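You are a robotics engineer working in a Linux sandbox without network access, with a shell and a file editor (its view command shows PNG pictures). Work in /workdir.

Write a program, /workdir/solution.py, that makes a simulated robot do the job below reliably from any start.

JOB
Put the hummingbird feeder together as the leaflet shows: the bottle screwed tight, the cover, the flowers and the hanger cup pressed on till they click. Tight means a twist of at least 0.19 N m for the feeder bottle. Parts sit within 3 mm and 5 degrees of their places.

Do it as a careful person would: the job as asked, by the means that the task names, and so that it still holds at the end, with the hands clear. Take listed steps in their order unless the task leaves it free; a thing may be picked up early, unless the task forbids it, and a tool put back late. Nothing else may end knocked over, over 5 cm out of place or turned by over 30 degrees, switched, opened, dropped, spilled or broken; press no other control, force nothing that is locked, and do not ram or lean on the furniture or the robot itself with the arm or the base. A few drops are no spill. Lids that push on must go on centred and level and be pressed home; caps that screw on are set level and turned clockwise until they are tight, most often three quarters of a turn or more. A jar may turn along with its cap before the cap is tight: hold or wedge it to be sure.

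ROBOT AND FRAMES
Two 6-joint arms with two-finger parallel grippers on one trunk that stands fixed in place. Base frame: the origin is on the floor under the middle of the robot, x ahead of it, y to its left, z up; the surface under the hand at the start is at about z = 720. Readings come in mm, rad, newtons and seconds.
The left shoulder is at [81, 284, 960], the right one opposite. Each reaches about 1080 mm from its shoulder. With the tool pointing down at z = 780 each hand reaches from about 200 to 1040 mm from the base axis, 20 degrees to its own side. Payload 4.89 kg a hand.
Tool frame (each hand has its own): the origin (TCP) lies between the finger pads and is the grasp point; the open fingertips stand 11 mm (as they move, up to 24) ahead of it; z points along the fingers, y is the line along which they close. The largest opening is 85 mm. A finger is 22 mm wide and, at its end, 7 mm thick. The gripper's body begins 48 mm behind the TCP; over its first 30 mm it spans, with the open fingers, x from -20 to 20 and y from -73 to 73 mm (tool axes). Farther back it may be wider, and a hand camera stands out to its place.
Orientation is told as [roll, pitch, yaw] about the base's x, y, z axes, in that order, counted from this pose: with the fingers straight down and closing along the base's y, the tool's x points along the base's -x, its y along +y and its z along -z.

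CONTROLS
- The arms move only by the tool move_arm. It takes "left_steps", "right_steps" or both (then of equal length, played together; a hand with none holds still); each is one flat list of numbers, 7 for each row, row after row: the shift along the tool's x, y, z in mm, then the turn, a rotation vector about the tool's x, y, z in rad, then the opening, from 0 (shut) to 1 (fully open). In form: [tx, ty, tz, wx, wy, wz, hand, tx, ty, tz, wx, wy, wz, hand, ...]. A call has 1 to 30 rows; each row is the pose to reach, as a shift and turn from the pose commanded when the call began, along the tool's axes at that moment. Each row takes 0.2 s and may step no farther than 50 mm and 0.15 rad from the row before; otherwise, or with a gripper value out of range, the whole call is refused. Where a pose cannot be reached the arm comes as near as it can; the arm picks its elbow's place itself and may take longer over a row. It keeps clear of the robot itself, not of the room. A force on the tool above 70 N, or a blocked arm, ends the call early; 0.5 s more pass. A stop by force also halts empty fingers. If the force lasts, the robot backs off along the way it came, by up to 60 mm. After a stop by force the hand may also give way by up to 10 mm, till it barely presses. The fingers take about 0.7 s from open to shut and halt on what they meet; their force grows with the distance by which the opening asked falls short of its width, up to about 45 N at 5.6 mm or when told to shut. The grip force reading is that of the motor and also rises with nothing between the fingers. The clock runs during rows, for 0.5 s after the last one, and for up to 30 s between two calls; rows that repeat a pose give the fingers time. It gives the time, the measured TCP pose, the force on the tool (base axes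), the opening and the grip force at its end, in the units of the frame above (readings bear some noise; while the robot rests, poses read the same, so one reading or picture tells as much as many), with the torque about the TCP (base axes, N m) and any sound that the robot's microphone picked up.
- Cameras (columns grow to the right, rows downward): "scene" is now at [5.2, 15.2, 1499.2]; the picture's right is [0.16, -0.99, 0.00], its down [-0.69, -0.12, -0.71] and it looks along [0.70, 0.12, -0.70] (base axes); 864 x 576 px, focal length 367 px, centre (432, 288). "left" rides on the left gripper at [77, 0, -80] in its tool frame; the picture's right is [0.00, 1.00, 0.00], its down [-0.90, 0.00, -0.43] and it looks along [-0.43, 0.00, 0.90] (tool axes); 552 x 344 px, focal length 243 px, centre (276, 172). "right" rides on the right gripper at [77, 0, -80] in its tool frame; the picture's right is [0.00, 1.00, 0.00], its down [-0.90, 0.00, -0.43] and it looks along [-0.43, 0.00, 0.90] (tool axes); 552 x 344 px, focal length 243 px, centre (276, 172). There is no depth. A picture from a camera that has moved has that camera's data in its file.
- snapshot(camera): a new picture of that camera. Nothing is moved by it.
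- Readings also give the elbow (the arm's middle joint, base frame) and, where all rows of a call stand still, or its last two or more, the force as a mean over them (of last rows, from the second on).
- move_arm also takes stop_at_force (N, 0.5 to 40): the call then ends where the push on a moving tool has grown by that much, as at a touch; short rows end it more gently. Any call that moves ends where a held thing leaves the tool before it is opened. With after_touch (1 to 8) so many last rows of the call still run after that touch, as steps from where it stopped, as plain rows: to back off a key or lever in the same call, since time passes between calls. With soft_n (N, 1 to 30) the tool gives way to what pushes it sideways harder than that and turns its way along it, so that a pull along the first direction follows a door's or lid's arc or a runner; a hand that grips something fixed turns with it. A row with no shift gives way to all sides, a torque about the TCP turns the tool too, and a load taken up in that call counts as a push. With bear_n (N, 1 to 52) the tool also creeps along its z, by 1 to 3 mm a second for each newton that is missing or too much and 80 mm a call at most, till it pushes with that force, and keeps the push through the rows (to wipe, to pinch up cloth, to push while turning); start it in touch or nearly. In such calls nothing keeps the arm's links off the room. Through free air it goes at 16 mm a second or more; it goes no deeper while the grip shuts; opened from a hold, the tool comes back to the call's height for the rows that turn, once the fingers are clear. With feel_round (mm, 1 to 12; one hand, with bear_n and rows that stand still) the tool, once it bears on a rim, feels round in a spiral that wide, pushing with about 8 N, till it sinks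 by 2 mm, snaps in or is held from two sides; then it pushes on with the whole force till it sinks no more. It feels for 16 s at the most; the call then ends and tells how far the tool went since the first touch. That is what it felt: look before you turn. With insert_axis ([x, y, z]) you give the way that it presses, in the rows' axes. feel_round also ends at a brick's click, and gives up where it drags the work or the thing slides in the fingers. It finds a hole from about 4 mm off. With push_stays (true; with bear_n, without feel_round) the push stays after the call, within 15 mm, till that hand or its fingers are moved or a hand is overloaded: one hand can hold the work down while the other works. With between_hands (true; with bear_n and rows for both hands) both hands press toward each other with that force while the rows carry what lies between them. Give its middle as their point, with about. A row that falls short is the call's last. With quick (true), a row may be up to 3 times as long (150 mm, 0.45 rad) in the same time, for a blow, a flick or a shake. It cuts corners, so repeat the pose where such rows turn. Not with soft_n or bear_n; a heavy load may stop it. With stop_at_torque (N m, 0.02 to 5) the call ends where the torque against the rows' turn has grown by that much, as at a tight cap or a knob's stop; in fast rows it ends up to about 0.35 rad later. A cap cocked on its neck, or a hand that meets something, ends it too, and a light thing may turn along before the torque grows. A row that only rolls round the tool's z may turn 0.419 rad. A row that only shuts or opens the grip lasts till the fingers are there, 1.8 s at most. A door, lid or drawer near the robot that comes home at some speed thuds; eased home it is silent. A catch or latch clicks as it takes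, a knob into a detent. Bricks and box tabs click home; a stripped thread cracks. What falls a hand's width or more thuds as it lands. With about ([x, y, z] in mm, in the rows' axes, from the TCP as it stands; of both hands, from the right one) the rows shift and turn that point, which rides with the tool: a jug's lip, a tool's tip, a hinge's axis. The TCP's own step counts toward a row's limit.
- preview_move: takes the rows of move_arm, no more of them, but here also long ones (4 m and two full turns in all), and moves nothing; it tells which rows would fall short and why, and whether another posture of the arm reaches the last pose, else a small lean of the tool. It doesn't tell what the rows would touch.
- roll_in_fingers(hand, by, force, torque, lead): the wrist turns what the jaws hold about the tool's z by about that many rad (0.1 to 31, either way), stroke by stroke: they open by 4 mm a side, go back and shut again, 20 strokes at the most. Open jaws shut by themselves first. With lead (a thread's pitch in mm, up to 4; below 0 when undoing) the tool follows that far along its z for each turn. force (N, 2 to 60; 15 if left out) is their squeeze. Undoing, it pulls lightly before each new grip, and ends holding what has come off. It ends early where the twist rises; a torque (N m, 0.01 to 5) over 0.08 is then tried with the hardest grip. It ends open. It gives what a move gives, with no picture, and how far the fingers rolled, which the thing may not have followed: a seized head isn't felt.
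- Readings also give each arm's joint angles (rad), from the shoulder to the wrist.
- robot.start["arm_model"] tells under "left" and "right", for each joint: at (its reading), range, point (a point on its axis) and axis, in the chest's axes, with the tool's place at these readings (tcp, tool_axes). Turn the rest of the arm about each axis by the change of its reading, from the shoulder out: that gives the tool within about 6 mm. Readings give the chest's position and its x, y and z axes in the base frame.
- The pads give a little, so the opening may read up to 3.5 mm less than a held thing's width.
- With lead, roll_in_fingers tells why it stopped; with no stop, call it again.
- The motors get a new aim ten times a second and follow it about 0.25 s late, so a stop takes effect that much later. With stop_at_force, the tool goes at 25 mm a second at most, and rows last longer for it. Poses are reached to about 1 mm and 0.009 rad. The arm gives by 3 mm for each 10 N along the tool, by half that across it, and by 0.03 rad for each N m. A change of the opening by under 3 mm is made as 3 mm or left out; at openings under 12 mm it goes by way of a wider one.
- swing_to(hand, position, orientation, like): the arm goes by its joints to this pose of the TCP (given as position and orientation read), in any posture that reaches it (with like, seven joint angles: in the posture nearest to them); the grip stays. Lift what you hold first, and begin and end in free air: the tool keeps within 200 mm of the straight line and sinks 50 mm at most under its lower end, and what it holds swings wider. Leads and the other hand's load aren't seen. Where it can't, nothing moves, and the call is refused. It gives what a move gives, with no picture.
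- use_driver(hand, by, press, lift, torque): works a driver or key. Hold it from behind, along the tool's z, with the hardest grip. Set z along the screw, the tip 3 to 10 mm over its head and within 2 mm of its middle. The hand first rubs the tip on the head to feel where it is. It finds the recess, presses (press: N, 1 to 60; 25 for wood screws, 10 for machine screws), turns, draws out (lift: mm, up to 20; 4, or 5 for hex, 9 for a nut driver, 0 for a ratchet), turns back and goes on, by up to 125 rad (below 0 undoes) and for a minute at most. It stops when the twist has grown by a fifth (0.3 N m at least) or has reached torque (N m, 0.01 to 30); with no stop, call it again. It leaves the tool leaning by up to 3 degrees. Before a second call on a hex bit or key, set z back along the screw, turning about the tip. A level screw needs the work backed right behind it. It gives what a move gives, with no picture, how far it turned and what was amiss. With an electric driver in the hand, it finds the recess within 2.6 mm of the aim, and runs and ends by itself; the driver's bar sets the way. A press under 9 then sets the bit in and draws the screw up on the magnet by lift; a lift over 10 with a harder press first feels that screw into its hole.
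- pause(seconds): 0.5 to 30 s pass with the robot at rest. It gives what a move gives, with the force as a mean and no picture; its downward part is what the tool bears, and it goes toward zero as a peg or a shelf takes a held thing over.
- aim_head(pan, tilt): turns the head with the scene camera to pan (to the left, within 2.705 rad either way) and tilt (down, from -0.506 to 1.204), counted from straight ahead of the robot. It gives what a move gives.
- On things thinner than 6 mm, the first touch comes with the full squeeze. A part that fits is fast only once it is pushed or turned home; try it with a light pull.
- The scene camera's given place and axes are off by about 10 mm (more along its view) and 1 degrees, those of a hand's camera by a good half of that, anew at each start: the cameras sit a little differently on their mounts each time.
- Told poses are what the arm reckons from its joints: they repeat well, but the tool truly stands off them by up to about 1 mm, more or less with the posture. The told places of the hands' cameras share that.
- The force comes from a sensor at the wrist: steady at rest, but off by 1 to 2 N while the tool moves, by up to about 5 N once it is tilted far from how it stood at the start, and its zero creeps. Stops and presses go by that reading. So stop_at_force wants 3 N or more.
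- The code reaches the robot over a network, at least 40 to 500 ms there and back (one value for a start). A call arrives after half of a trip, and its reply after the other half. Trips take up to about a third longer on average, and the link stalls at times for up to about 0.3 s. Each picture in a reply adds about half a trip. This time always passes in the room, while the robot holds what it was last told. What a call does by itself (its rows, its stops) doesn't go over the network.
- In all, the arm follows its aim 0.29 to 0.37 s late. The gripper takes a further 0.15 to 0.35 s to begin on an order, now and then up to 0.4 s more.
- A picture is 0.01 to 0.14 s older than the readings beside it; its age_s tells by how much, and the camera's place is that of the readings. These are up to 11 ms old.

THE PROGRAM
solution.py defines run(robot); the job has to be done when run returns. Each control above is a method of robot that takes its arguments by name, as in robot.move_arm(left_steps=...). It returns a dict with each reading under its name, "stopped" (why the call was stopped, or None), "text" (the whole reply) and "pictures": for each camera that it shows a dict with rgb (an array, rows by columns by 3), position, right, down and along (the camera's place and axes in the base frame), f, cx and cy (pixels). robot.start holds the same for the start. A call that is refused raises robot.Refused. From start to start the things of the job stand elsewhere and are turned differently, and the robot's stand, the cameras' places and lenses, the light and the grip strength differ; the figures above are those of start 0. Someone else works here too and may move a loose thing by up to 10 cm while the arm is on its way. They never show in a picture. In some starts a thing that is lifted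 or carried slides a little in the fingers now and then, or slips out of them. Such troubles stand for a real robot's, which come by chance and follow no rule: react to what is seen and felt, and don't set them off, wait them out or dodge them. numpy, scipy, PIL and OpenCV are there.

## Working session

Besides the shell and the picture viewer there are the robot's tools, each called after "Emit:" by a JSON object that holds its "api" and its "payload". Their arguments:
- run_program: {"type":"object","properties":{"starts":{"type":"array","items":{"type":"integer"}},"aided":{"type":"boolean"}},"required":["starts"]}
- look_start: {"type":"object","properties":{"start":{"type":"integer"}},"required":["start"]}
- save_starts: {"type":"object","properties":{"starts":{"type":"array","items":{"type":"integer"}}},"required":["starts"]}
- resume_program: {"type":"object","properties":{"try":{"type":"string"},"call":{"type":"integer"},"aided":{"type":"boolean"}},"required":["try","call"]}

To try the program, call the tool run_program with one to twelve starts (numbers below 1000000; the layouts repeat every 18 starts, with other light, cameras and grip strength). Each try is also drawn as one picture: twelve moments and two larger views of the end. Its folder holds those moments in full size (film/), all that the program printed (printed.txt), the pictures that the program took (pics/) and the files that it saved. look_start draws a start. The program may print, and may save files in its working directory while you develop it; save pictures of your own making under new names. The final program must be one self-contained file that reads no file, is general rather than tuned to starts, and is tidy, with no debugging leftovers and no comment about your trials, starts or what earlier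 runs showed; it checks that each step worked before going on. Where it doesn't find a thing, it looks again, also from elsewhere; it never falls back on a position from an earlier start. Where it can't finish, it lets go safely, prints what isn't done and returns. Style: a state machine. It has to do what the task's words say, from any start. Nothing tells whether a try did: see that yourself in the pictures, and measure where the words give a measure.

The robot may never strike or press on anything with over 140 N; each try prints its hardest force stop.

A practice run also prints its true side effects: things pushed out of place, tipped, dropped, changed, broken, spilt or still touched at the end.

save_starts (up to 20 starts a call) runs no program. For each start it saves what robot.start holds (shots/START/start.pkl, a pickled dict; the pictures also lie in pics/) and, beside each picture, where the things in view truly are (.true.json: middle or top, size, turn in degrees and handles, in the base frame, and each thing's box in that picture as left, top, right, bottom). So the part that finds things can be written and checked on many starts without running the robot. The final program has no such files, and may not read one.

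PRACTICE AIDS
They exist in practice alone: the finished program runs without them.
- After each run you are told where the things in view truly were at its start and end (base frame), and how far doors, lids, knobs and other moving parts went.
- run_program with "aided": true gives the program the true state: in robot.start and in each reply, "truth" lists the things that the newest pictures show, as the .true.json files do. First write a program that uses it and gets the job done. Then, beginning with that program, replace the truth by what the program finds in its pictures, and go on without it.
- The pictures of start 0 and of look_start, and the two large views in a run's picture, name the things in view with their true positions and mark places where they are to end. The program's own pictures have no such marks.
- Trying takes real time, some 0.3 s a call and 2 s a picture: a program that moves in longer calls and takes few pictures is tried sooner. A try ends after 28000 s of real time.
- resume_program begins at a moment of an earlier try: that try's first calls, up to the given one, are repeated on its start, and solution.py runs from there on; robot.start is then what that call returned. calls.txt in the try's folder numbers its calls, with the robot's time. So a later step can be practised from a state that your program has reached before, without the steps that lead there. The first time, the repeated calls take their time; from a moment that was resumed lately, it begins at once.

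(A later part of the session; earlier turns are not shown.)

```bash
cd /workdir; sed -n 1,420p dev/f_job.py
```

```text
# ------------------------------------------------------------------------------------- the job

@dataclass
class Fitting:
    """How a part goes onto the feeder. Heights are those of its foot over the dish's foot."""
    missed: float       # where it is stopped if it is not over its opening
    entered: float      # where it is stopped inside its opening
    seated: float       # where it ends
    play: float         # how far off it may be
    forces: tuple       # pushes to try till it clicks


FITTINGS = {COVER: Fitting(26.0, 22.8, COVER_SEAT, 2.5, (42, 52)),
            FLOWER: Fitting(COVER_SEAT + PLATE_TOP, 23.3, FLOWER_SEAT, 2.8, (20, 30, 42)),
            BOTTLE: Fitting(COVER_SEAT + COLLAR_TOP, BOTTLE_START, BOTTLE_START, 1.8, ()),
            CUP: Fitting(188.0, 182.0, CUP_SEAT, 1.8, (22, 32, 42, 52))}
NUDGES = ((0, 0), (0, 0), (1, 0), (-1, 0), (0, 0.8), (0, -0.8), (2, 0), (-2, 0))
SURVEY_SHOTS = ((670, 330, 0), (900, 330, 0), (830, 140, -80), (720, 100, 165), (780, 140, 80))
HOLE_TO_SPOKE, PATTERN_PERIOD = 45 * DEG, 30 * DEG      # the cover's turn on the dish, as the leaflet draws it
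THREAD_PITCH, TIGHT_TORQUE = 4.0, 0.34
SIDE_GRIP = 84.0                            # how far over its foot the bottle is held against the cup
TURNING_GRIP, WRIST_WOUND = 124.0, 2.3      # the TCP's height on the bottle, and the wrist's angle before a stroke
MOST_SETBACKS, MOST_STEPS = 7, 400


def around(point, reach):
    return tuple((max(c - reach, low), min(c + reach, high)) for c, (low, high) in zip(point, TABLE_AREA))


class Job:
    """The state machine. Each state does one step, checks it, and gives the next state.

    survey   -> choose, by way of search if a part has gone astray
    choose   -> approach | screw | inspect
    approach -> pick -> lift -> mount -> release -> choose
    lift     -> lay_down -> choose          to move the dish, or to take a part anew
    pick     -> press_home -> release       for a part that is in its opening already
    screw    -> choose
    inspect  -> finish
    any      -> recover -> survey           on a setback
    """

    def __init__(self, robot):
        self.link = Link(robot)
        self.arms = [Arm(self.link, name) for name in ("left", "right")]
        self.things = []        # all that stands or lies on the table, but the feeder
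        self.feeder = None      # the dish; once the cover is on, its x points to a hole
        self.mounted = []       # the parts on the dish, in its axes
        self.dish_placed = self.tight = False
        self.arm = self.part = self.grasp = None
        self.stray = None       # a part that has to be searched for, where it was last
        self.setbacks = 0       # since the last part went on

    def run(self):
        """Goes from state to state. Whatever goes wrong in one leads to recover."""
        state, steps = self.survey, 0
        while state != self.finish and self.setbacks <= MOST_SETBACKS and steps < MOST_STEPS:
            steps += 1
            try:
                state = state()
            except Exception as trouble:
                print(f"{state.__name__}: {trouble}")
                self.setbacks += 1
                if isinstance(trouble, Setback) and trouble.stray and trouble.stray.shape is not DISH:
                    self.stray = trouble.stray
                state = self.recover
        self.finish()

    # ---- what is known

    def count(self, shape):
        return sum(thing.shape is shape for thing in self.mounted)

    def assembly(self):
        if self.feeder is None:
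            return []
        return [self.feeder] + [Thing(thing.shape, self.feeder.pose @ thing.pose) for thing in self.mounted]

    def loose_shapes(self):
        return [shape for shape in LOOSE if self.count(shape) < shape.count]

    def next_shape(self):
        if not self.dish_placed:
            return DISH
        return next((shape for shape in (COVER, FLOWER, BOTTLE, CUP) if self.count(shape) < shape.count), None)

    def other(self, arm):
        return self.arms[arm is self.arms[0]]

    def room(self, arm, *ignored):
        other = self.other(arm)
        return Room([thing for thing in self.things + self.assembly() if thing not in ignored],
                    other.balls(other.joints, other.gap, other.load))

    def work_room(self, arm):
        """The room that this arm has for handling the part, once the other arm is parked."""
        other = self.other(arm)
        return Room(self.room(arm, self.part).things, other.balls(other.solve(other.parking), FULL_GAP))

    def unfinished(self):
        all_caught = self.link.clicks - self.link.pops >= len(self.mounted) - self.count(BOTTLE)
        steps = [("the cover is not on", self.count(COVER)),
                 (f"{4 - self.count(FLOWER)} flowers are not in", self.count(FLOWER) == 4),
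                 ("the bottle is not screwed tight", self.tight),
                 ("the hanger cup is not on", self.count(CUP)),
                 ("a part has popped out of its catch", all_caught or not self.link.pops)]
        return [text for text, done in steps if not done]

    def openings(self, shape):
        """Where the foot of the next part of this shape may end, in the feeder's axes."""
        taken = [level(thing.pose.p) for thing in self.mounted if thing.shape is shape]
        places = [place for place in (HOLE_PLACES if shape is FLOWER else [np.zeros(3)])
                  if all(length(place - other) > 10 for other in taken)]
        return [place + FITTINGS[shape].seated * Z for place in places]

    def nearest_opening(self, shape, point):
        return min(self.openings(shape), key=lambda place: length(self.feeder.pose.outer(place) - point))

    def is_in_opening(self, part):
        return (part.shape in (FLOWER, BOTTLE, CUP) and part.tilt < 10 * DEG
                and length(self.feeder.pose.outer(self.nearest_opening(part.shape, part.pose.p)) - part.pose.p) < 5)

    def mounting(self, arm, load, gap, turning=0.0):
        """The cost and the best pose in which this arm can bring a held part to its seat.

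        Parts that roll are brought from the side, so that the hand need not back off toward the table's edge.
        """
        def extra_cost(tool):
            return turning * arm.pose.angle_to(tool) + 5 * max(0.0, tool.z[0]) * (load.shape in (BOTTLE, CUP))

        if load.shape is COVER:
            yaws = bearing(self.feeder.pose.x) + HOLE_TO_SPOKE + PATTERN_PERIOD * np.arange(12)
        else:
            yaws = np.arange(24) * 15 * DEG
        poses = [pose for place in self.openings(load.shape)
                 for pose in upright_poses(load.pose, self.feeder.pose.outer(place), yaws)]
        return best_placing(arm, load, poses, self.work_room(arm), gap, extra_cost)

    def laying(self, arm, load, gap):
        """The cost and the best pose in which this arm can put a held part on the table."""
        room = self.work_room(arm)
        if load.shape is DISH:
            places = free_places(room.things, WORK_PLACE, 90)
        else:
            near, radius = np.array([680.0, 60 + 200 * arm.side, TABLE]), load.shape.middle
            places = free_places(room.things, near, radius + 45) + free_places(room.things, near, radius + 12)
        for place in places:
            poses = (upright_poses(load.pose, place, np.arange(18) * 20 * DEG) if load.shape is DISH
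                     else lying_poses(arm, load, place))
            cost, pose = best_placing(arm, load, poses, room, gap)
            if pose is not None:
                return cost, pose
        return np.inf, None

    def plan_grasp(self, arm, turning=0.0):
        """This arm's best grasp of the part, counting what it then has to do with it."""
        def follow_up(grasp):
            load = Thing(self.part.shape, grasp.pose.inverse() @ self.part.pose)
            if grasp.direct and self.part.shape is not DISH:
                cost = self.mounting(arm, load, grasp.width + 8)[0] if load.shape is self.next_shape() else np.inf
                if cost < np.inf:
                    return cost
                grasp.direct = False
                return 30 + self.laying(arm, load, grasp.width + 8)[0]
            return self.laying(arm, load, grasp.width + 8)[0]

        return best_grasp(arm, self.part, self.work_room(arm), follow_up, turning)

    def plans_for(self, parts):
        """Ways to take one of these parts, as (cost, part, arm, grasp). The search ends at a good one."""
        plans = []
        pairs = [(part, arm) for part, arm in product(parts, self.arms) if arm.calibrated]
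        pairs.sort(key=lambda pair: (not pair[0].propped, length(pair[0].middle - pair[1].base)))
        for self.part, arm in pairs:
            grasp = self.plan_grasp(arm)
            if grasp:
                plans.append((grasp.cost - 100 * self.part.propped, self.part, arm, grasp))
                if grasp.direct and plans[-1][0] < 20:
                    break
        return plans

    # ---- moving and looking

    def travel(self, arm, goal, *ignored):
        if goal is None or length(goal.p - arm.pose.p) > 0.3 or arm.pose.angle_to(goal) > 0.003:
            arm.follow(way(arm, goal, self.room(arm, *ignored)))

    def park(self, arm):
        if length(arm.parking.p - arm.pose.p) > 20:
            self.travel(arm, arm.parking)

    def let_go(self, arm, gap):
        """Opens the fingers and draws the hand back."""
        arm.set_gap(gap)
        arm.load = None
        arm.move(raised(arm, arm.pose.shifted(-30 * arm.pose.z), 0))
        arm.move(raised(arm, arm.pose, arm.pose.p[2] + 45))

    def draw_back(self, arm):
        """Takes a hand without a load up from the work, and out of whatever it has shut on."""
        if arm.pose.p[2] < TABLE + 280:
            arm.set_gap(arm.gap + 12 if arm.gap > 8 and arm.opening == 0 else arm.gap)
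            arm.move(raised(arm, arm.pose.shifted(-25 * arm.pose.z), arm.pose.p[2] + 60))

    def put_away(self, arm):
        """Leaves what the hand holds on a free place, or else on what is under it."""
        try:
            self.lay_down()
        except Setback:
            if arm.load:
                arm.feel(arm.pose.shifted((TABLE + 20 - arm.pose.p[2]) * Z), 5)
                self.let_go(arm, arm.gap + 15)

    def without_known(self, view):
        """The view without the leaflet, whose drawings look like the parts."""
        return view.without(solids_of(*[thing for thing in self.things if thing.shape is LEAFLET]), 3)

    def without_mounted(self, view, *shapes):
        return view.without(solids_of(*[thing for thing in self.assembly()[1:] if thing.shape in shapes]), 3)

    def without_twins(self, view):
        """The view without the other things of the kind that is being handled."""
        twins = [thing for thing in self.things if thing.shape is self.part.shape and thing is not self.part]
        return self.without_mounted(view.without(solids_of(*twins)), self.part.shape)

    def track_feeder(self, view, slack=8.0):
        """Follows small moves of the feeder. False if its place is in plain view and it isn't there."""
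        below, shape = self.without_mounted(view, BOTTLE, CUP), feeder_shape(self.mounted)
        ways = freedom([slack * X, slack * Y])
        reaches = (int(np.clip(slack * view.scale_at(self.feeder.middle), 4, 12)), 4, 2)
        fit = fit_outline(below, shape, self.feeder.pose, ways, reaches)
        if fit.seen < 0.15:
            return self.track_bottle(view, ways, reaches) if self.tight else None
        if fit.support < 0.35:
            return False
        turned = with_details(below, shape, fit.pose, slack)
        kept = fit_outline(below, shape, fit.pose, table_freedom(shape, fit.pose, slack), (3, 2), True)
        self.feeder.pose = (turned if turned.support > kept.support + 0.02 or shape is DISH else kept).pose
        return True

    def track_bottle(self, view, ways, reaches):
        """The same by the screwed-on bottle, whose outline is faint."""
        fit = fit_outline(self.without_known(view), BOTTLE, self.feeder.pose.shifted(BOTTLE_SEAT * Z), ways, reaches)
        if fit.seen > 0.15 and fit.support > 0.35:
            self.feeder.pose = fit.pose.shifted(-BOTTLE_SEAT * Z)
            return True
        return False if fit.seen > 0.15 and fit.support < 0.12 else None

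    def spot_feeder(self, view):
        """Tells whether the feeder shows anywhere round its last place, and takes its new one."""
        found = detect(self.without_known(view), [feeder_shape(self.mounted)], around(self.feeder.middle, 200))
        if found:
            self.move_feeder(found[0].pose)
        return bool(found)

    def move_feeder(self, pose):
        """Takes a new pose of the feeder, with the least turn that looks the same."""
        by_flowers = 0 < self.count(FLOWER) < 4 and length(pose.p - self.feeder.pose.p) > 12
        period = (360 if by_flowers else 90 if self.mounted else 60) * DEG
        old = bearing(self.feeder.pose.x)
        self.feeder.pose = Pose(pose.p, turn((old + wrapped(bearing(pose.x) - old, period)) * Z))

    def vantages(self, arm, view, hover, rise):
        """Poses near the hover, from which the camera sees the feeder past the load; the best first."""
        ring = self.feeder.pose.outer(np.vstack([circle(RING_RADIUS, RING_Z), circle(50, 30)]))
        ahead, room = unit(level(hover.x + 2 * hover.z * (abs(hover.z[2]) < 0.8))), self.room(arm)
        options = []
        for back, side in product((0, -60, 60, -120, 120, -180), (0, -70, 70, -135, 135)):
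            pose = hover.shifted(back * ahead + side * np.cross(Z, ahead) + (rise + 30 * bool(back or side)) * Z)
            shown = view.shows(view.project((arm.pose @ pose.inverse()).outer(ring))).mean()
            off_course = np.hypot(back, side) + max(0.0, FRONT_MARGIN - pose.p[0]) * (arm.load.shape in (BOTTLE, CUP))
            options.append((min(shown, 0.85) - off_course / 450, pose))
        return [pose for _, pose in sorted(options, key=lambda option: -option[0])
                if pose.p[0] > TABLE_AREA[0][0] + 70 and room.along(arm, [pose], arm.gap, arm.load) > 12]

    def watch_feeder(self, arm, hover):
        """Measures where the feeder is, with the hand that holds a part; if it has gone, looks from higher up."""
        view = arm.look().without(solids_of(arm.held), 3)
        for rise, choice in ((0, 0), (170, 0), (0, 0), (240, 3), (0, 1)):
            poses = self.vantages(arm, view, hover(), rise)
            if len(poses) > choice:
                self.travel(arm, poses[choice])
                view = self.look_at_load(arm)
                if rise:
                    self.spot_feeder(view)
                elif self.track_feeder(view):
                    return
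        raise Setback("the feeder is not where it was")

    def refit(self, view, pose):
        """The part fitted closely from a pose that it is thought to have."""
        shape = self.part.shape
        ways = freedom(1.5 * np.eye(3), 0.05 * np.eye(3)) if self.part.propped else table_freedom(shape, pose, 5)
        return fit_outline(self.without_twins(view), shape, pose, ways, (8, 3, 2))

    def look_for_part(self, arm, reach):
        """Brings the part and its neighbours up to date. Tells whether the part was seen."""
        view, part = self.without_known(arm.look()), self.part
        shapes = [DISH] * (part is self.feeder) + self.loose_shapes()
        table = view if part is self.feeder else view.without(solids_of(*self.assembly()), 3)
        found = [thing for thing in detect(table, shapes, around(part.middle, reach))
                 if thing.score > 0.66 or length(thing.middle - part.middle) < 15]
        for known in self.things:
            same = [thing for thing in found if thing.shape is known.shape and known is not part and not known.propped
                    and length(level(thing.middle - known.middle)) < (20 if known.shape is FLOWER else 140)]
            if same:
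                found.remove(same[0])
                known.pose = same[0].pose
        fresh = min((thing for thing in found if thing.shape is part.shape and not part.propped),
                    key=lambda thing: length(thing.middle - part.middle), default=None)
        kept = self.refit(view, part.pose)
        if fresh and (len(part.shape.tilts) == 1 or self.refit(view, fresh.pose).support > kept.support + 0.04):
            part.pose = fresh.pose
        elif kept.support > (0.25 if part.propped else 0.5):
            part.pose = kept.pose
        else:
            return part.propped and kept.seen < 0.3
        return True

    def look_at_load(self, arm, just_gripped=False):
        """Measures how the part sits between the fingers. Gives the view without it."""
        view = arm.look()
        if not self.grasp.spans(arm.gap):
            raise Setback(f"the {arm.load.shape.name} has twisted between the fingers")
        fit = fit_held(self.without_twins(view), arm.load.shape, arm.pose, arm.held.pose, just_gripped)
        if fit.support > 0.5 and fit.seen > 0.25:
            arm.load = Thing(arm.load.shape, arm.pose.inverse() @ fit.pose)
        return view.without(solids_of(arm.held), 3)

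    # ---- states

    def survey(self):
        """Looks over the whole table, from the head and with both hands."""
        for arm in self.arms:
            self.park(arm)
        self.link.call("aim_head", pan=0.1, tilt=0.8)
        picture = self.link.call("snapshot", camera="scene")["pictures"]["scene"]
        shapes = [feeder_shape(self.mounted)] + self.loose_shapes()
        hints = detect(View(picture, camera_pose(picture)), [LEAFLET] + shapes)
        self.things = ([thing for thing in self.things if thing.shape is LEAFLET]
                       or [thing for thing in hints if thing.shape is LEAFLET])
        seen = []
        for arm in self.arms:
            arm.set_gap(FULL_GAP)
            shots = []
            for x, y, roll in SURVEY_SHOTS:
                target = np.array([x + 15 * (self.setbacks % 3), 90 + arm.side * y, TABLE])
                pose = viewpoint(arm, target, 440, self.room(arm), roll * DEG * arm.side)
                if pose is not None:
                    self.travel(arm, pose)
                    shots.append(arm.photograph())
            self.park(arm)
            seen += self.read_survey(arm, shots, shapes)
        things = agreed([view for _, view, _ in seen], [thing for _, _, things in seen for thing in things],
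                        [hint for hint in hints if hint.shape is not LEAFLET])
        feeders = [thing for thing in things if thing.shape is shapes[0]]
        if not feeders:
            raise Setback("the dish is not to be seen")
        if self.feeder:
            self.move_feeder(feeders[0].pose)
        self.feeder = self.feeder or feeders[0]
        self.dish_placed |= is_good_place(self.feeder.pose.p, [thing for thing in things if thing is not feeders[0]])
        for shape in shapes[1:]:
            loose = [thing for thing in things if thing.shape is shape and self.feeder.distance(thing.middle[None]) > 0]
            self.things += loose[:shape.count - self.count(shape)]
        return self.search if self.stray else self.choose

    def read_survey(self, arm, shots, shapes):
        """A hand's pictures as (tool pose, view, things). The first time, they calibrate its camera."""
        def sighted():
            views = [arm.view(*shot) for shot in shots]
            for leaflet in self.things if arm.calibrated else ():
                fits = [fit_outline(view, LEAFLET, leaflet.pose, table_freedom(LEAFLET, leaflet.pose, 40),
                                    (24, 12, 5, 2)) for view in views]
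                best = max(fits, key=lambda fit: fit.support * min(fit.seen, 0.3))
                if best.support > 0.6 and best.seen > 0.15:
                    leaflet.pose = best.pose
            return [(shot[1], view, detect(self.without_known(view), shapes)) for shot, view in zip(shots, views)]

        for _ in range(0 if arm.calibrated else 2):
            arm.view(*shots[0])
            tcp = pads_place([shot[0] for shot in shots], arm.mount, arm.wood)
            if tcp is not None:
                arm.mount = arm.mount.shifted(-arm.mount.outer(tcp))
            arm.mount, pairs = fit_mount(arm.mount, sighted(), tcp)
            arm.calibrated = pairs >= 8
        return sighted()

    def search(self):
        """Looks from several sides for a stray part."""
        stray, self.stray = self.stray, None
        shape, near = stray.shape, level(stray.middle) + (TABLE + 25) * Z
        arm = min(self.arms, key=lambda arm: (not arm.calibrated, length(near - arm.base)))
        views = []
        for side in (0, 90, 175, -90):
            pose = viewpoint(arm, near, 330, self.room(arm), side=side * DEG, leans=(15, 5, 25, -5, 35, -15, 45))
            if pose is not None:
                self.travel(arm, pose)
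                view = self.without_known(arm.look())
                self.track_feeder(view)
                views.append(self.without_mounted(view, shape))
        seats = [self.feeder.pose @ Pose(place + 2 * Z) for place in self.openings(shape)]
        found = [thing for thing in detect_strays(views, shape, near, seats)
                 if self.feeder.distance(thing.middle[None]) > -4]
        known = [thing for thing in self.things if thing.shape is shape]
        for thing in found:
            same = [other for other in known if length(other.middle - thing.middle) < 45]
            if same:
                known.remove(min(same, key=lambda other: length(other.middle - thing.middle)))
        likeliest = sorted(known + found, key=lambda thing: -thing.score)[:shape.count - self.count(shape)]
        self.things = [thing for thing in self.things if thing.shape is not shape] + likeliest
        return self.choose

    def choose(self):
        """Decides on the next step in the leaflet's order, and on the part and the hand for it.

        If no hand gets at the part, another one that lies too close to it is set aside first.
        """
        if self.feeder is None:
            return self.survey
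```

```bash
cd /workdir; sed -n 420,800p dev/f_job.py
```

```text
            return self.survey
        if self.count(BOTTLE) and not self.tight:
            return self.screw
        shape = self.next_shape()
        if shape is None:
            return self.inspect
        parts = [thing for thing in self.things + [self.feeder] if thing.shape is shape]
        if not parts:
            raise Setback(f"no {shape.name} is to be seen", Thing(shape, self.feeder.pose))
        neighbours = [thing for thing in self.things if thing.shape in FITTINGS and thing.shape is not shape
                      and thing.distance(np.array([part.middle for part in parts])).min() < 25 + shape.radius]
        plans = self.plans_for(parts) or self.plans_for(neighbours)
        if not plans:
            raise Setback(f"no hand can take the {shape.name}", parts[0])
        _, self.part, self.arm, self.grasp = min(plans, key=lambda plan: plan[0])
        self.park(self.other(self.arm))
        return self.approach

    def approach(self):
        """Brings the hand over the part and looks again, till what it sees bears out the grasp."""
        arm = self.arm
        for _ in range(4):
            arm.opening = max(self.grasp.opening, 62)
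            self.travel(arm, self.grasp.standoff)
            before = self.part.middle
            if not self.look_for_part(arm, 130):
                arm.opening = FULL_GAP
                self.travel(arm, viewpoint(arm, level(before) + TABLE * Z, 380, self.room(arm)))
                if not self.look_for_part(arm, 200):
                    raise Setback(f"the {self.part.shape.name} is not where it was", self.part)
                return self.choose
            self.grasp = self.plan_grasp(arm, turning=6)
            if self.grasp is None:
                return self.choose
            if length(self.grasp.standoff.p - arm.pose.p) < 25 and arm.pose.angle_to(self.grasp.pose) < 0.3:
                return self.pick
        raise Setback(f"the {self.part.shape.name} does not stay in place", self.part)

    def reach_down(self, arm):
        """Takes the open fingers from the standoff round the part. Tells whether it shows there."""
        grasp, part = self.grasp, self.part
        arm.move(grasp.standoff.toward(grasp.pose, 0.3))
        for _ in range(2):
            if not arm.feel(grasp.pose, 7) or length(arm.pose.p - grasp.pose.p) < 1.5:
                fit = self.refit(arm.look(), part.pose)
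                return fit.seen < 0.15 or (fit.support > 0.3 and length(fit.pose.p - part.pose.p) < 6)
        raise Setback(f"the fingers met something on the way to the {part.shape.name}", part)

    def pick(self):
        """Grips the part."""
        arm, grasp, part = self.arm, self.grasp, self.part
        arm.opening = grasp.opening
        arm.move(grasp.standoff)
        if not self.reach_down(arm):
            before = part.middle
            arm.move(grasp.standoff)
            if not self.look_for_part(arm, 130) or length(part.middle - before) > 3:
                return self.approach
            self.reach_down(arm)
        arm.set_gap(0)
        if not grasp.spans(arm.gap):
            arm.set_gap(grasp.opening)
            raise Setback(f"the {part.shape.name} is not between the fingers", part)
        pose = arm.pose.inverse() @ part.pose
        off_centre = (grasp.pose.inverse() @ part.pose).p[1] - pose.p[1]
        arm.load = Thing(part.shape, pose.shifted(off_centre * Y))
        self.things = [thing for thing in self.things if thing is not part]
        return self.press_home if self.is_in_opening(part) else self.lift

    def lift(self):
        """Lifts the part, and measures how it is held."""
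        arm = self.arm
        arm.move(raised(arm, arm.pose, arm.pose.p[2] + 12))
        arm.move(self.grasp.standoff)
        if self.part is self.feeder:
            return self.lay_down
        self.look_at_load(arm, just_gripped=True)
        return self.mount if self.grasp.direct else self.lay_down

    def lay_down(self):
        """Puts the held thing on a free place: the dish for the work, a part for a better grasp."""
        arm = self.arm
        shape, gap = arm.load.shape, self.grasp.opening
        pose = self.laying(arm, arm.load, gap)[1]
        if pose is None:
            raise Setback(f"there is no place for the {shape.name}")
        tool = pose @ arm.load.pose.inverse()
        self.travel(arm, tool.shifted(35 * Z), self.part)
        arm.feel(tool.shifted((-3 if shape is DISH else -0.5) * Z), 5)
        thing = Thing(shape, on_table(shape, arm.held.middle, pose.R))
        self.let_go(arm, gap)
        if shape is DISH:
            self.feeder, self.dish_placed = thing, True
        else:
            self.things.append(thing)
        return self.choose

    def line_up(self, arm, tool_at):
        """Brings the held part just over its opening, by what the hand camera shows of both."""
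        shape, fitting = arm.load.shape, FITTINGS[arm.load.shape]

        def above(height):
            if self.room(arm, self.part).along(arm, [tool_at(fitting.seated + 3)], arm.gap) < 0:
                raise Setback(f"the {shape.name} can't be put on as it is held now")
            return tool_at(fitting.missed + height)

        for _ in range(3):
            self.watch_feeder(arm, lambda: tool_at(fitting.missed + 24))
            self.travel(arm, above(10))
            if self.track_feeder(self.look_at_load(arm), 3.0 if shape is FLOWER else 0.3) is not False:
                return arm.move(above(4))
        raise Setback(f"the {shape.name} could not be lined up")

    def take_bottle(self, arm):
        """Grips the mounted bottle from the side, below the other hand. Tells whether there was room for that."""
        room, options = self.room(arm), []
        around_bottle = Room([thing for thing in room.things if thing.shape is not BOTTLE], room.balls)
        for k, lean in product(range(24), (-52, -60)):
            pose = pinch(self.feeder.pose.p + (BOTTLE_SEAT + SIDE_GRIP) * Z, heading(k * 15 * DEG), -Z, lean, 55, 19)
            clear = around_bottle.along(arm, [pose.shifted(-back * pose.z) for back in (0, 45, 90)], FULL_GAP)
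            if clear > 3:
                options.append((arm.strain(arm.solve(pose)) + 100 / clear, pose))
        for _, pose in sorted(options, key=lambda option: option[0])[:6]:
            arm.opening = FULL_GAP
            path = route(arm, arm.pose, pose.shifted(-90 * pose.z), room)
            if path:
                arm.follow(path)
                arm.feel(pose, 7)
                arm.set_gap(0)
                if abs(arm.gap - 55) > 6:
                    raise Setback("the bottle is not between the fingers")
                return True
        return False

    def click_in(self, arm):
        """Presses the held part into its opening, harder and harder, till it clicks.

        High on the bottle, the jolt of the cup's click could lever the cover out of the dish. So the other
        hand pushes the bottle up into the cup, and the dish bears nothing.
        """
        fitting, clicks, other = FITTINGS[arm.load.shape], self.link.clicks, self.other(arm)
        from_below = arm.load.shape is CUP and self.take_bottle(other)
        press = partial(other.press, toward=Z, soft_n=1.5) if from_below else arm.press
        for force in fitting.forces:
            if self.link.clicks == clicks and arm.held.pose.p[2] - TABLE > fitting.seated - 5:
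                press(force)
        if from_below:
            press(2)
            other.set_gap(FULL_GAP)
            other.move(other.pose.shifted(-90 * other.pose.z))
            self.park(other)

    def push_in(self, arm, tool_at):
        """Lowers the held part and presses it home. Tells whether it went in."""
        shape, fitting, clicks = arm.load.shape, FITTINGS[arm.load.shape], self.link.clicks

        def height():
            return arm.held.pose.p[2] - TABLE

        for force in (4, 7):
            if height() > fitting.entered + 1.5 and not arm.feel(tool_at(fitting.entered - 8), force, 2.0):
                return self.link.clicks > clicks
        if self.link.clicks == clicks and (height() > fitting.entered + 1.5 or shape is BOTTLE):
            arm.press(10)
        if self.link.clicks == clicks and height() < fitting.entered + 5:
            self.click_in(arm)
        arm.press(2, rows=6)
        if self.link.clicks > clicks or (shape is BOTTLE and abs(height() - fitting.seated) < 4):
            return True
        sight = unit(arm.held.pose.p - (arm.pose @ arm.mount).p)
        if shape is FLOWER and abs(height() - fitting.missed) < 6 and sight[2] < -0.6:
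            touching = arm.held.pose.shifted(sight * (fitting.missed - height()) / sight[2])
            arm.load = Thing(shape, arm.pose.inverse() @ touching)
        return False

    def mount(self):
        """Brings the held part into its opening and presses it till it clicks."""
        arm = self.arm
        shape, fitting = arm.load.shape, FITTINGS[arm.load.shape]
        pose = self.mounting(arm, arm.load, self.grasp.width + 8, turning=0.5)[1]
        if pose is None:
            raise Setback(f"the {shape.name} can't be brought to its place from this grasp")
        place, tool = self.nearest_opening(shape, pose.p), pose @ arm.load.pose.inverse()
        for dx, dy in NUDGES:
            nudge = fitting.play * turn(bearing(tool.y) * Z) @ (dy, dx, 0)

            def tool_at(height):
                upright = turn_onto(tool.R @ arm.load.pose.z, Z) @ tool.R
                if shape is COVER:
                    twist = bearing(self.feeder.pose.x) + HOLE_TO_SPOKE - bearing(upright @ arm.load.pose.x)
                    upright = turn(wrapped(twist, PATTERN_PERIOD) * Z) @ upright
                foot = self.feeder.pose.outer(level(place) + height * Z) + nudge
                return Pose(foot - upright @ arm.load.pose.p, upright)

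            self.line_up(arm, tool_at)
            if self.push_in(arm, tool_at):
                return self.release
            arm.move(tool_at(fitting.missed + 12))
        raise Setback(f"the {shape.name} did not go in")

    def press_home(self):
        """Presses on a part that was found in its opening: if it had caught, it would lift the feeder."""
        arm, clicks = self.arm, self.link.clicks
        self.click_in(arm)
        arm.press(2, rows=6)
        if self.link.clicks > clicks or abs(arm.held.pose.p[2] - TABLE - FITTINGS[arm.load.shape].seated) < 2:
            return self.release
        return self.lift

    def release(self):
        """Notes the held part as fitted, and lets go of it."""
        arm = self.arm
        shape, R = arm.load.shape, turn(bearing(arm.held.pose.x) * Z)
        place = self.nearest_opening(shape, arm.held.pose.p)
        if shape is COVER:
            self.feeder.pose = Pose(self.feeder.pose.p, R)
        self.mounted.append(Thing(shape, Pose(place, self.feeder.pose.R.T @ R)))
        self.setbacks = 0
        print(f"the {shape.name} is {'in the collar' if shape is BOTTLE else 'pressed home'}")
        self.let_go(arm, self.grasp.width + (10 if shape is FLOWER else 18))
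        return self.choose

    def over_bottle(self, arm, height, wrist):
        """The hand pointing down over the bottle, with its last joint at this angle (clockwise less)."""
        joints = arm.solve(Pose(self.feeder.pose.p + height * Z, DOWN))
        if joints is None:
            return None
        return arm.chain(np.append(joints[:5], wrist * arm.side))[0]

    def measure_bottle(self, arm):
        """Looks down on the standing bottle and takes its height."""
        bottle = next(thing for thing in self.mounted if thing.shape is BOTTLE)
        arm.opening = FULL_GAP
        for wrist in (0.0, 1.5, -1.5):
            self.travel(arm, self.over_bottle(arm, BOTTLE_START + BOTTLE_TOP + 60, wrist))
            view = arm.look()
            if self.track_feeder(view):
                fits = [fit_outline(view, BOTTLE, self.feeder.pose @ Pose(z * Z), freedom([X, Y, 5 * Z]))
                        for z in (BOTTLE_SEAT, BOTTLE_START, COVER_SEAT + COLLAR_TOP)]
                fit = max(fits, key=lambda fit: fit.support)
                if fit.support > 0.45:
                    bottle.pose = Pose((fit.pose.p[2] - TABLE) * Z)
                    return bottle.pose.p[2]
            else:
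                self.spot_feeder(view)
        self.mounted.remove(bottle)
        self.tight = False
        raise Setback("the bottle does not stand in the collar")

    def holding_pose(self, holder, turner):
        """The pose in which shut fingertips press on the cover between two flowers."""
        sweep = [turner.solve(self.over_bottle(turner, BOTTLE_SEAT + TURNING_GRIP, wrist))
                 for wrist in np.linspace(-2.4, 2.4, 9)]
        room = Room(self.room(holder).things, np.vstack([turner.balls(joints, 72) for joints in sweep]))
        options = []
        for k, lean, aside in product(range(4), (40, 34, 46), (0, -15, 15)):
            outward = heading(bearing(self.feeder.pose.x) + (45 + 90 * k) * DEG)
            R = axes_from(-turn(aside * DEG * Z) @ outward * np.sin(lean * DEG) - Z * np.cos(lean * DEG), -Z)
            pose = Pose(self.feeder.pose.p + 51 * outward + (COVER_SEAT + PLATE_TOP) * Z - R @ (11, 0, 24), R)
            clear = room.along(holder, [pose.shifted(12 * Z), pose.shifted(25 * Z - 50 * pose.z)], 0)
            if clear > 3:
                options.append((holder.strain(holder.solve(pose.shifted(12 * Z))) + 40 / clear + abs(aside) / 5
                                + abs(lean - 40) / 5, pose))
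        return min(options, key=lambda option: option[0], default=(np.inf, None))

    def screw(self):
        """One hand holds the cover down while the other turns the bottle till the twist says tight."""
        pairs = [(turner, self.other(turner)) for turner in self.arms
                 if self.over_bottle(turner, BOTTLE_START + BOTTLE_TOP + 60, 0) is not None]
        if not pairs:
            raise Setback("no hand reaches over the bottle")
        turner, holder = min(pairs, key=lambda pair: self.holding_pose(pair[1], pair[0])[0] + (pair[0] is not self.arm))
        self.park(holder)
        height = self.measure_bottle(turner)
        pose = self.holding_pose(holder, turner)[1]
        if pose is None:
            raise Setback("no hand can hold the cover")
        holder.opening = 0
        self.travel(holder, pose.shifted(25 * Z - 50 * pose.z))
        holder.move(pose.shifted(10 * Z))
        holder.feel(pose.shifted(-6 * Z), 5, 2.0)
        if abs(holder.pose.p[2] - pose.p[2]) > 4:
            raise Setback("the holding hand did not meet the cover")
        holder.press(18, push_stays=True)
        self.track_feeder(turner.look())
        torque, turned = self.turn_bottle(turner, height)
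        turner.move(turner.pose.shifted(90 * Z))
        holder.move(pose.shifted(10 * Z))
        holder.move(pose.shifted(25 * Z - 50 * pose.z))
        self.park(holder)
        height = self.measure_bottle(turner)
        print(f"the bottle took {turned / 2 / np.pi:.1f} turns and {torque:.2f} N m; "
              f"it stands {height - BOTTLE_SEAT:+.1f} mm off its seat")
        whole_thread = THREAD_PITCH * turned / 2 / np.pi > BOTTLE_START - BOTTLE_SEAT - 1
        if torque < TIGHT_TORQUE or height > BOTTLE_SEAT + (6 if whole_thread else 3):
            raise Setback("the bottle is not tight")
        self.tight, self.arm = True, turner
        next(thing for thing in self.mounted if thing.shape is BOTTLE).pose = Pose(BOTTLE_SEAT * Z)
        return self.choose

    def turn_bottle(self, arm, height):
        """Turns clockwise, stroke by stroke, going down with the thread. Gives the last twist and the angle."""
        def screwed(angle):
            sink = min(THREAD_PITCH * angle / 2 / np.pi, max(height - BOTTLE_SEAT + 1, 0))
            return arm.pose.turned(turn(-angle * Z), arm.pose.p).shifted(-sink * Z)

        def wrist():
            return arm.joints[5] * arm.side

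        turned, twist = 0.0, 0.0
        arm.opening = 72
        arm.follow(swing(arm, arm.pose, self.over_bottle(arm, arm.pose.p[2] - TABLE, WRIST_WOUND), True))
        if arm.feel(self.over_bottle(arm, height + TURNING_GRIP, WRIST_WOUND), 8):
            raise Setback("the fingers met the bottle's top")
        while turned < 28:
            zero = arm.reading("torque")[2]
            arm.set_gap(0)
            if abs(arm.gap - 54) > 6:
                raise Setback("the bottle is not between the fingers")
            begin, sunk = wrist(), arm.pose.p[2]
            stiff = twist > 0.1 or arm.play([screwed(angle) for angle in np.arange(1, 31) * 0.14], stop_at_torque=0.1)
            twist = 0.0
            while stiff and twist < TIGHT_TORQUE and wrist() > -2.6:
                arm.play([screwed(0.1 if twist < 0.1 else 0.04 if twist < 0.26 else 0.015)] * 3)
                twist = arm.reading("torque")[2] - zero
            turned += begin - wrist()
            height -= sunk - arm.pose.p[2]
            arm.set_gap(72)
            if twist >= TIGHT_TORQUE:
                break
            arm.follow(swing(arm, arm.pose, self.over_bottle(arm, height + TURNING_GRIP, WRIST_WOUND), True))
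        return twist, turned

    def inspect(self):
        """A last look at the feeder from two sides: the flowers and the cup have to show at their places."""
        arm, views = self.arm, []
        arm.opening = FULL_GAP
        for side in (-50, 50):
            self.travel(arm, viewpoint(arm, self.feeder.pose.p + 110 * Z, 330, self.room(arm), side=side * DEG,
                                       leans=(20, 10, 30, 0, -10)))
            views.append(arm.look())
            if self.track_feeder(views[-1]) is False:
                self.spot_feeder(views[-1])
        for part, thing in list(zip(self.mounted, self.assembly()[1:])):
            if part.shape in (FLOWER, CUP) and all(overlaps(view, part.shape, [thing.pose], 3)[0][0] < 0.4
                                                   for view in views):
                self.mounted.remove(part)
                raise Setback(f"the {part.shape.name} is not at its place", thing)
        return self.finish

    def recover(self):
        """After a setback: frees the hands, and looks at everything anew."""
        for arm in self.arms:
            if arm.load:
                self.lay_down()
            else:
                self.draw_back(arm)
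        return self.survey

    def finish(self):
        """Puts down what is still held, takes the hands away, and tells what is not done."""
        for arm in self.arms:
            try:
                if arm.load:
                    self.put_away(arm)
                elif self.unfinished():
                    self.draw_back(arm)
                self.park(arm)
            except Exception as trouble:
                print(f"finish: {trouble}")
        print("not done: " + "; ".join(self.unfinished()) if self.unfinished() else "the feeder is put together")


def run(robot):
    Job(robot).run()
```

```bash
cd /workdir; cat /tmp/sc.py /tmp/ld.py /tmp/ed.py; cat dev/inject.py; cat dev/build.sh
```

```text
exec(open('/tmp/ld.py').read())
import os
def harvest():
    cases=[]
    for f in sorted(glob.glob('/workdir/runs/0[2-9]*/log.pkl')):
        if 'STATE search' not in open(f[:-7]+'trace.txt').read(): continue
        L=pickle.load(open(f,'rb')); prev=None
        for i,e in enumerate(L):
            s=e.get('search')
            if not s: continue
            n=len(s['views']); es=L[i-n+1:i+1]
            T={(tuple(t['centre']),t['tilt'],t['yaw']) for q in es for t in q['truth'] or [] if NAMES.get(t['name']) is SH[s['shape']]}
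            D=[(x[1],x[2]) for q in L[:i+1] for x in q['notes'] if x[0]=='dish'][-1]
            key=(s['shape'],tuple(sorted(T)))
            if key==prev: continue
            prev=key
            cases.append(dict(name=f[14:-8]+f'#{i}',pics=[q['pic'] for q in es],dish=D,truth=sorted(T),**s))
    pickle.dump(cases,open('/tmp/cases.pkl','wb'))
def views_of(c):
    out=[]
    for pic,(p,R,h,w) in zip(c['pics'],c['views']):
        v=View(pic,Pose(p,R),w); v.hidden=h.astype(np.float32); out.append(v)
    return out
if __name__=='__main__':
    harvest(); C=pickle.load(open('/tmp/cases.pkl','rb'))
    rows=[]
    for c in C:
        if c['shape']=='cover':
            print(c['name'],c['truth'],c['dish'][0].round(),c['near'].round())
            if c['name'][:3]=='054' and c['truth']:
                r=[]
                for v in views_of(c):
                    x,y=v.project(np.array(c['truth'][0][0])).astype(int); r.append(cv2.resize(cv2.getRectSubPix(v.rgb,(160,160),(float(x),float(y))),None,fx=2,fy=2))
                rows.append(np.hstack(r))
    cv2.imwrite('/tmp/o.png',np.vstack(rows)[...,::-1])
    print(len(C))
import pickle,sys,time
sys.path.insert(0,'/tmp')
from sheet import sheet
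import glob
for f in sorted(glob.glob('/workdir/dev/[a-f]_*.py')): exec(compile(open(f).read(),f,'exec'))
def told(pic):
    A=np.stack([pic['right'],pic['down'],pic['along']],1); u,_,vt=np.linalg.svd(A); return Pose(pic['position'],u@vt)
NAMES={'feeder dish':DISH,'feeder cover':COVER,'feeder flower':FLOWER,'feeder bottle':BOTTLE,'hanger cup':CUP,'flower block':RACK,'bottle block':BLOCK,'leaflet':LEAFLET}
def drawn(view,things,s=1,hid=True):
    im=cv2.resize(view.rgb.astype('u1'),None,fx=s,fy=s,interpolation=cv2.INTER_CUBIC)
    if hid:
        cs,_=cv2.findContours(cv2.resize(view.hidden,None,fx=s,fy=s).astype('u1'),cv2.RETR_LIST,cv2.CHAIN_APPROX_NONE); cv2.drawContours(im,cs,-1,(255,0,255),1)
    for t in things:
        for sol in [t.shape.solids]+[[h] for h in t.shape.holes]:
            o,n=outline(view,sol,t.pose)
            for p in (view.project(t.pose.outer(o))+.5)*s-.5: cv2.circle(im,tuple(np.round(p).astype(int).clip(-999,9999)),0,(0,255,255),-1)
        cv2.putText(im,f'{t.shape.name[:3]}{t.score:.2f}',tuple((view.project(t.middle)*s+8).astype(int)),0,.35,(0,0,255),1)
    return im
def ctr(t):
    return t.pose.p+t.pose.z*{'dish':13,'cover':16.5,'flower':12,'bottle':80,'cup':29.5,'flower block':9,'bottle block':12}.get(t.shape.name,0)
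def toolof(e,h=None):
    h=h or e['cam']; r=e['read']
    return Pose(r[h+'_position'],Rotation.from_euler('xyz',r[h+'_orientation']).as_matrix()@DOWN)
def load(run): return pickle.load(open(glob.glob(f'/workdir/runs/{run}*/log.pkl')[0],'rb'))
SH={s.name:s for s in (DISH,COVER,FLOWER,BOTTLE,CUP,RACK,BLOCK,LEAFLET)}
def show(e,s=1,box=None):
    v=View(e['pic'],Pose(*e['camera']) if 'camera' in e else told(e['pic']),[0,0,0])
    im=drawn(v,[Thing(SH[n],Pose(p,R)) for n,p,R in e['notes']] if 'camera' in e else [],s)
    if box: x,y,w,h=box; im=im[y*s:(y+h)*s,x*s:(x+w)*s]
    return im
def sub(path,*pairs):
    path='/workdir/dev/'+path; s=open(path).read()
    for a,b in zip(pairs[::2],pairs[1::2]):
        assert s.count(a)==1,(s.count(a),a)
        s=s.replace(a,b)
    open(path,'w').write(s)
def between(path,a,b,new):
    path='/workdir/dev/'+path; s=open(path).read(); i=s.index(a); j=s.index(b,i+1) if b else len(s)
    open(path,'w').write(s[:i]+new+s[j:])

# ==== dev fault injection: the harness lets go of parts near the feeder
_INJ={}
_line_up=Job.line_up
def _inj_line_up(self,arm,tool_at):
    if 'rng' not in _INJ:
        _INJ['rng']=np.random.default_rng(int(abs(self.link.robot.start['left_position'][0]*10+self.link.robot.start['pictures']['scene']['f']*1000)))
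        _INJ['left']={COVER:1,FLOWER:3,BOTTLE:1,CUP:1}
    rng,shape=_INJ['rng'],arm.load.shape
    _line_up(self,arm,tool_at)
    if _INJ['left'][shape]>0 and not _INJ.get('skip'):
        _INJ['left'][shape]-=1; _INJ['skip']=True
        d=rng.choice([0,1,1])*rng.uniform(3,{FLOWER:25,COVER:60,BOTTLE:30,CUP:20}[shape])*heading(rng.uniform(0,7)); up=rng.uniform(4,22)
        goal=arm.pose.shifted(d+up*Z)
        if self.room(arm).along(arm,[goal],arm.gap+16,arm.load)<2: goal=arm.pose.shifted(d+(up+22)*Z)
        arm.move(arm.pose.shifted((goal.p[2]-arm.pose.p[2])*Z)); arm.move(goal)
        _dbg('INJECT',shape.name,(goal.p-tool_at(FITTINGS[shape].missed).p).round(0))
        thing=arm.held; arm.load=None
        arm.set_gap(arm.gap+16); self.link.call('pause',seconds=1.0)
        raise Setback(f'INJECTED drop of the {shape.name}',thing)
    _INJ['skip']=False
Job.line_up=_inj_line_up
#!/bin/bash
# build.sh [dev [inject]]  -> solution.py
cd /workdir; cat dev/[a-f]_*.py > solution.py
[ "$1" = dev ] && cat dev/harness.py >> solution.py
[ -n "$2" ] && cat dev/$2.py >> solution.py
python3 -c "import ast;ast.parse(open('solution.py').read())" && wc -l solution.py
```

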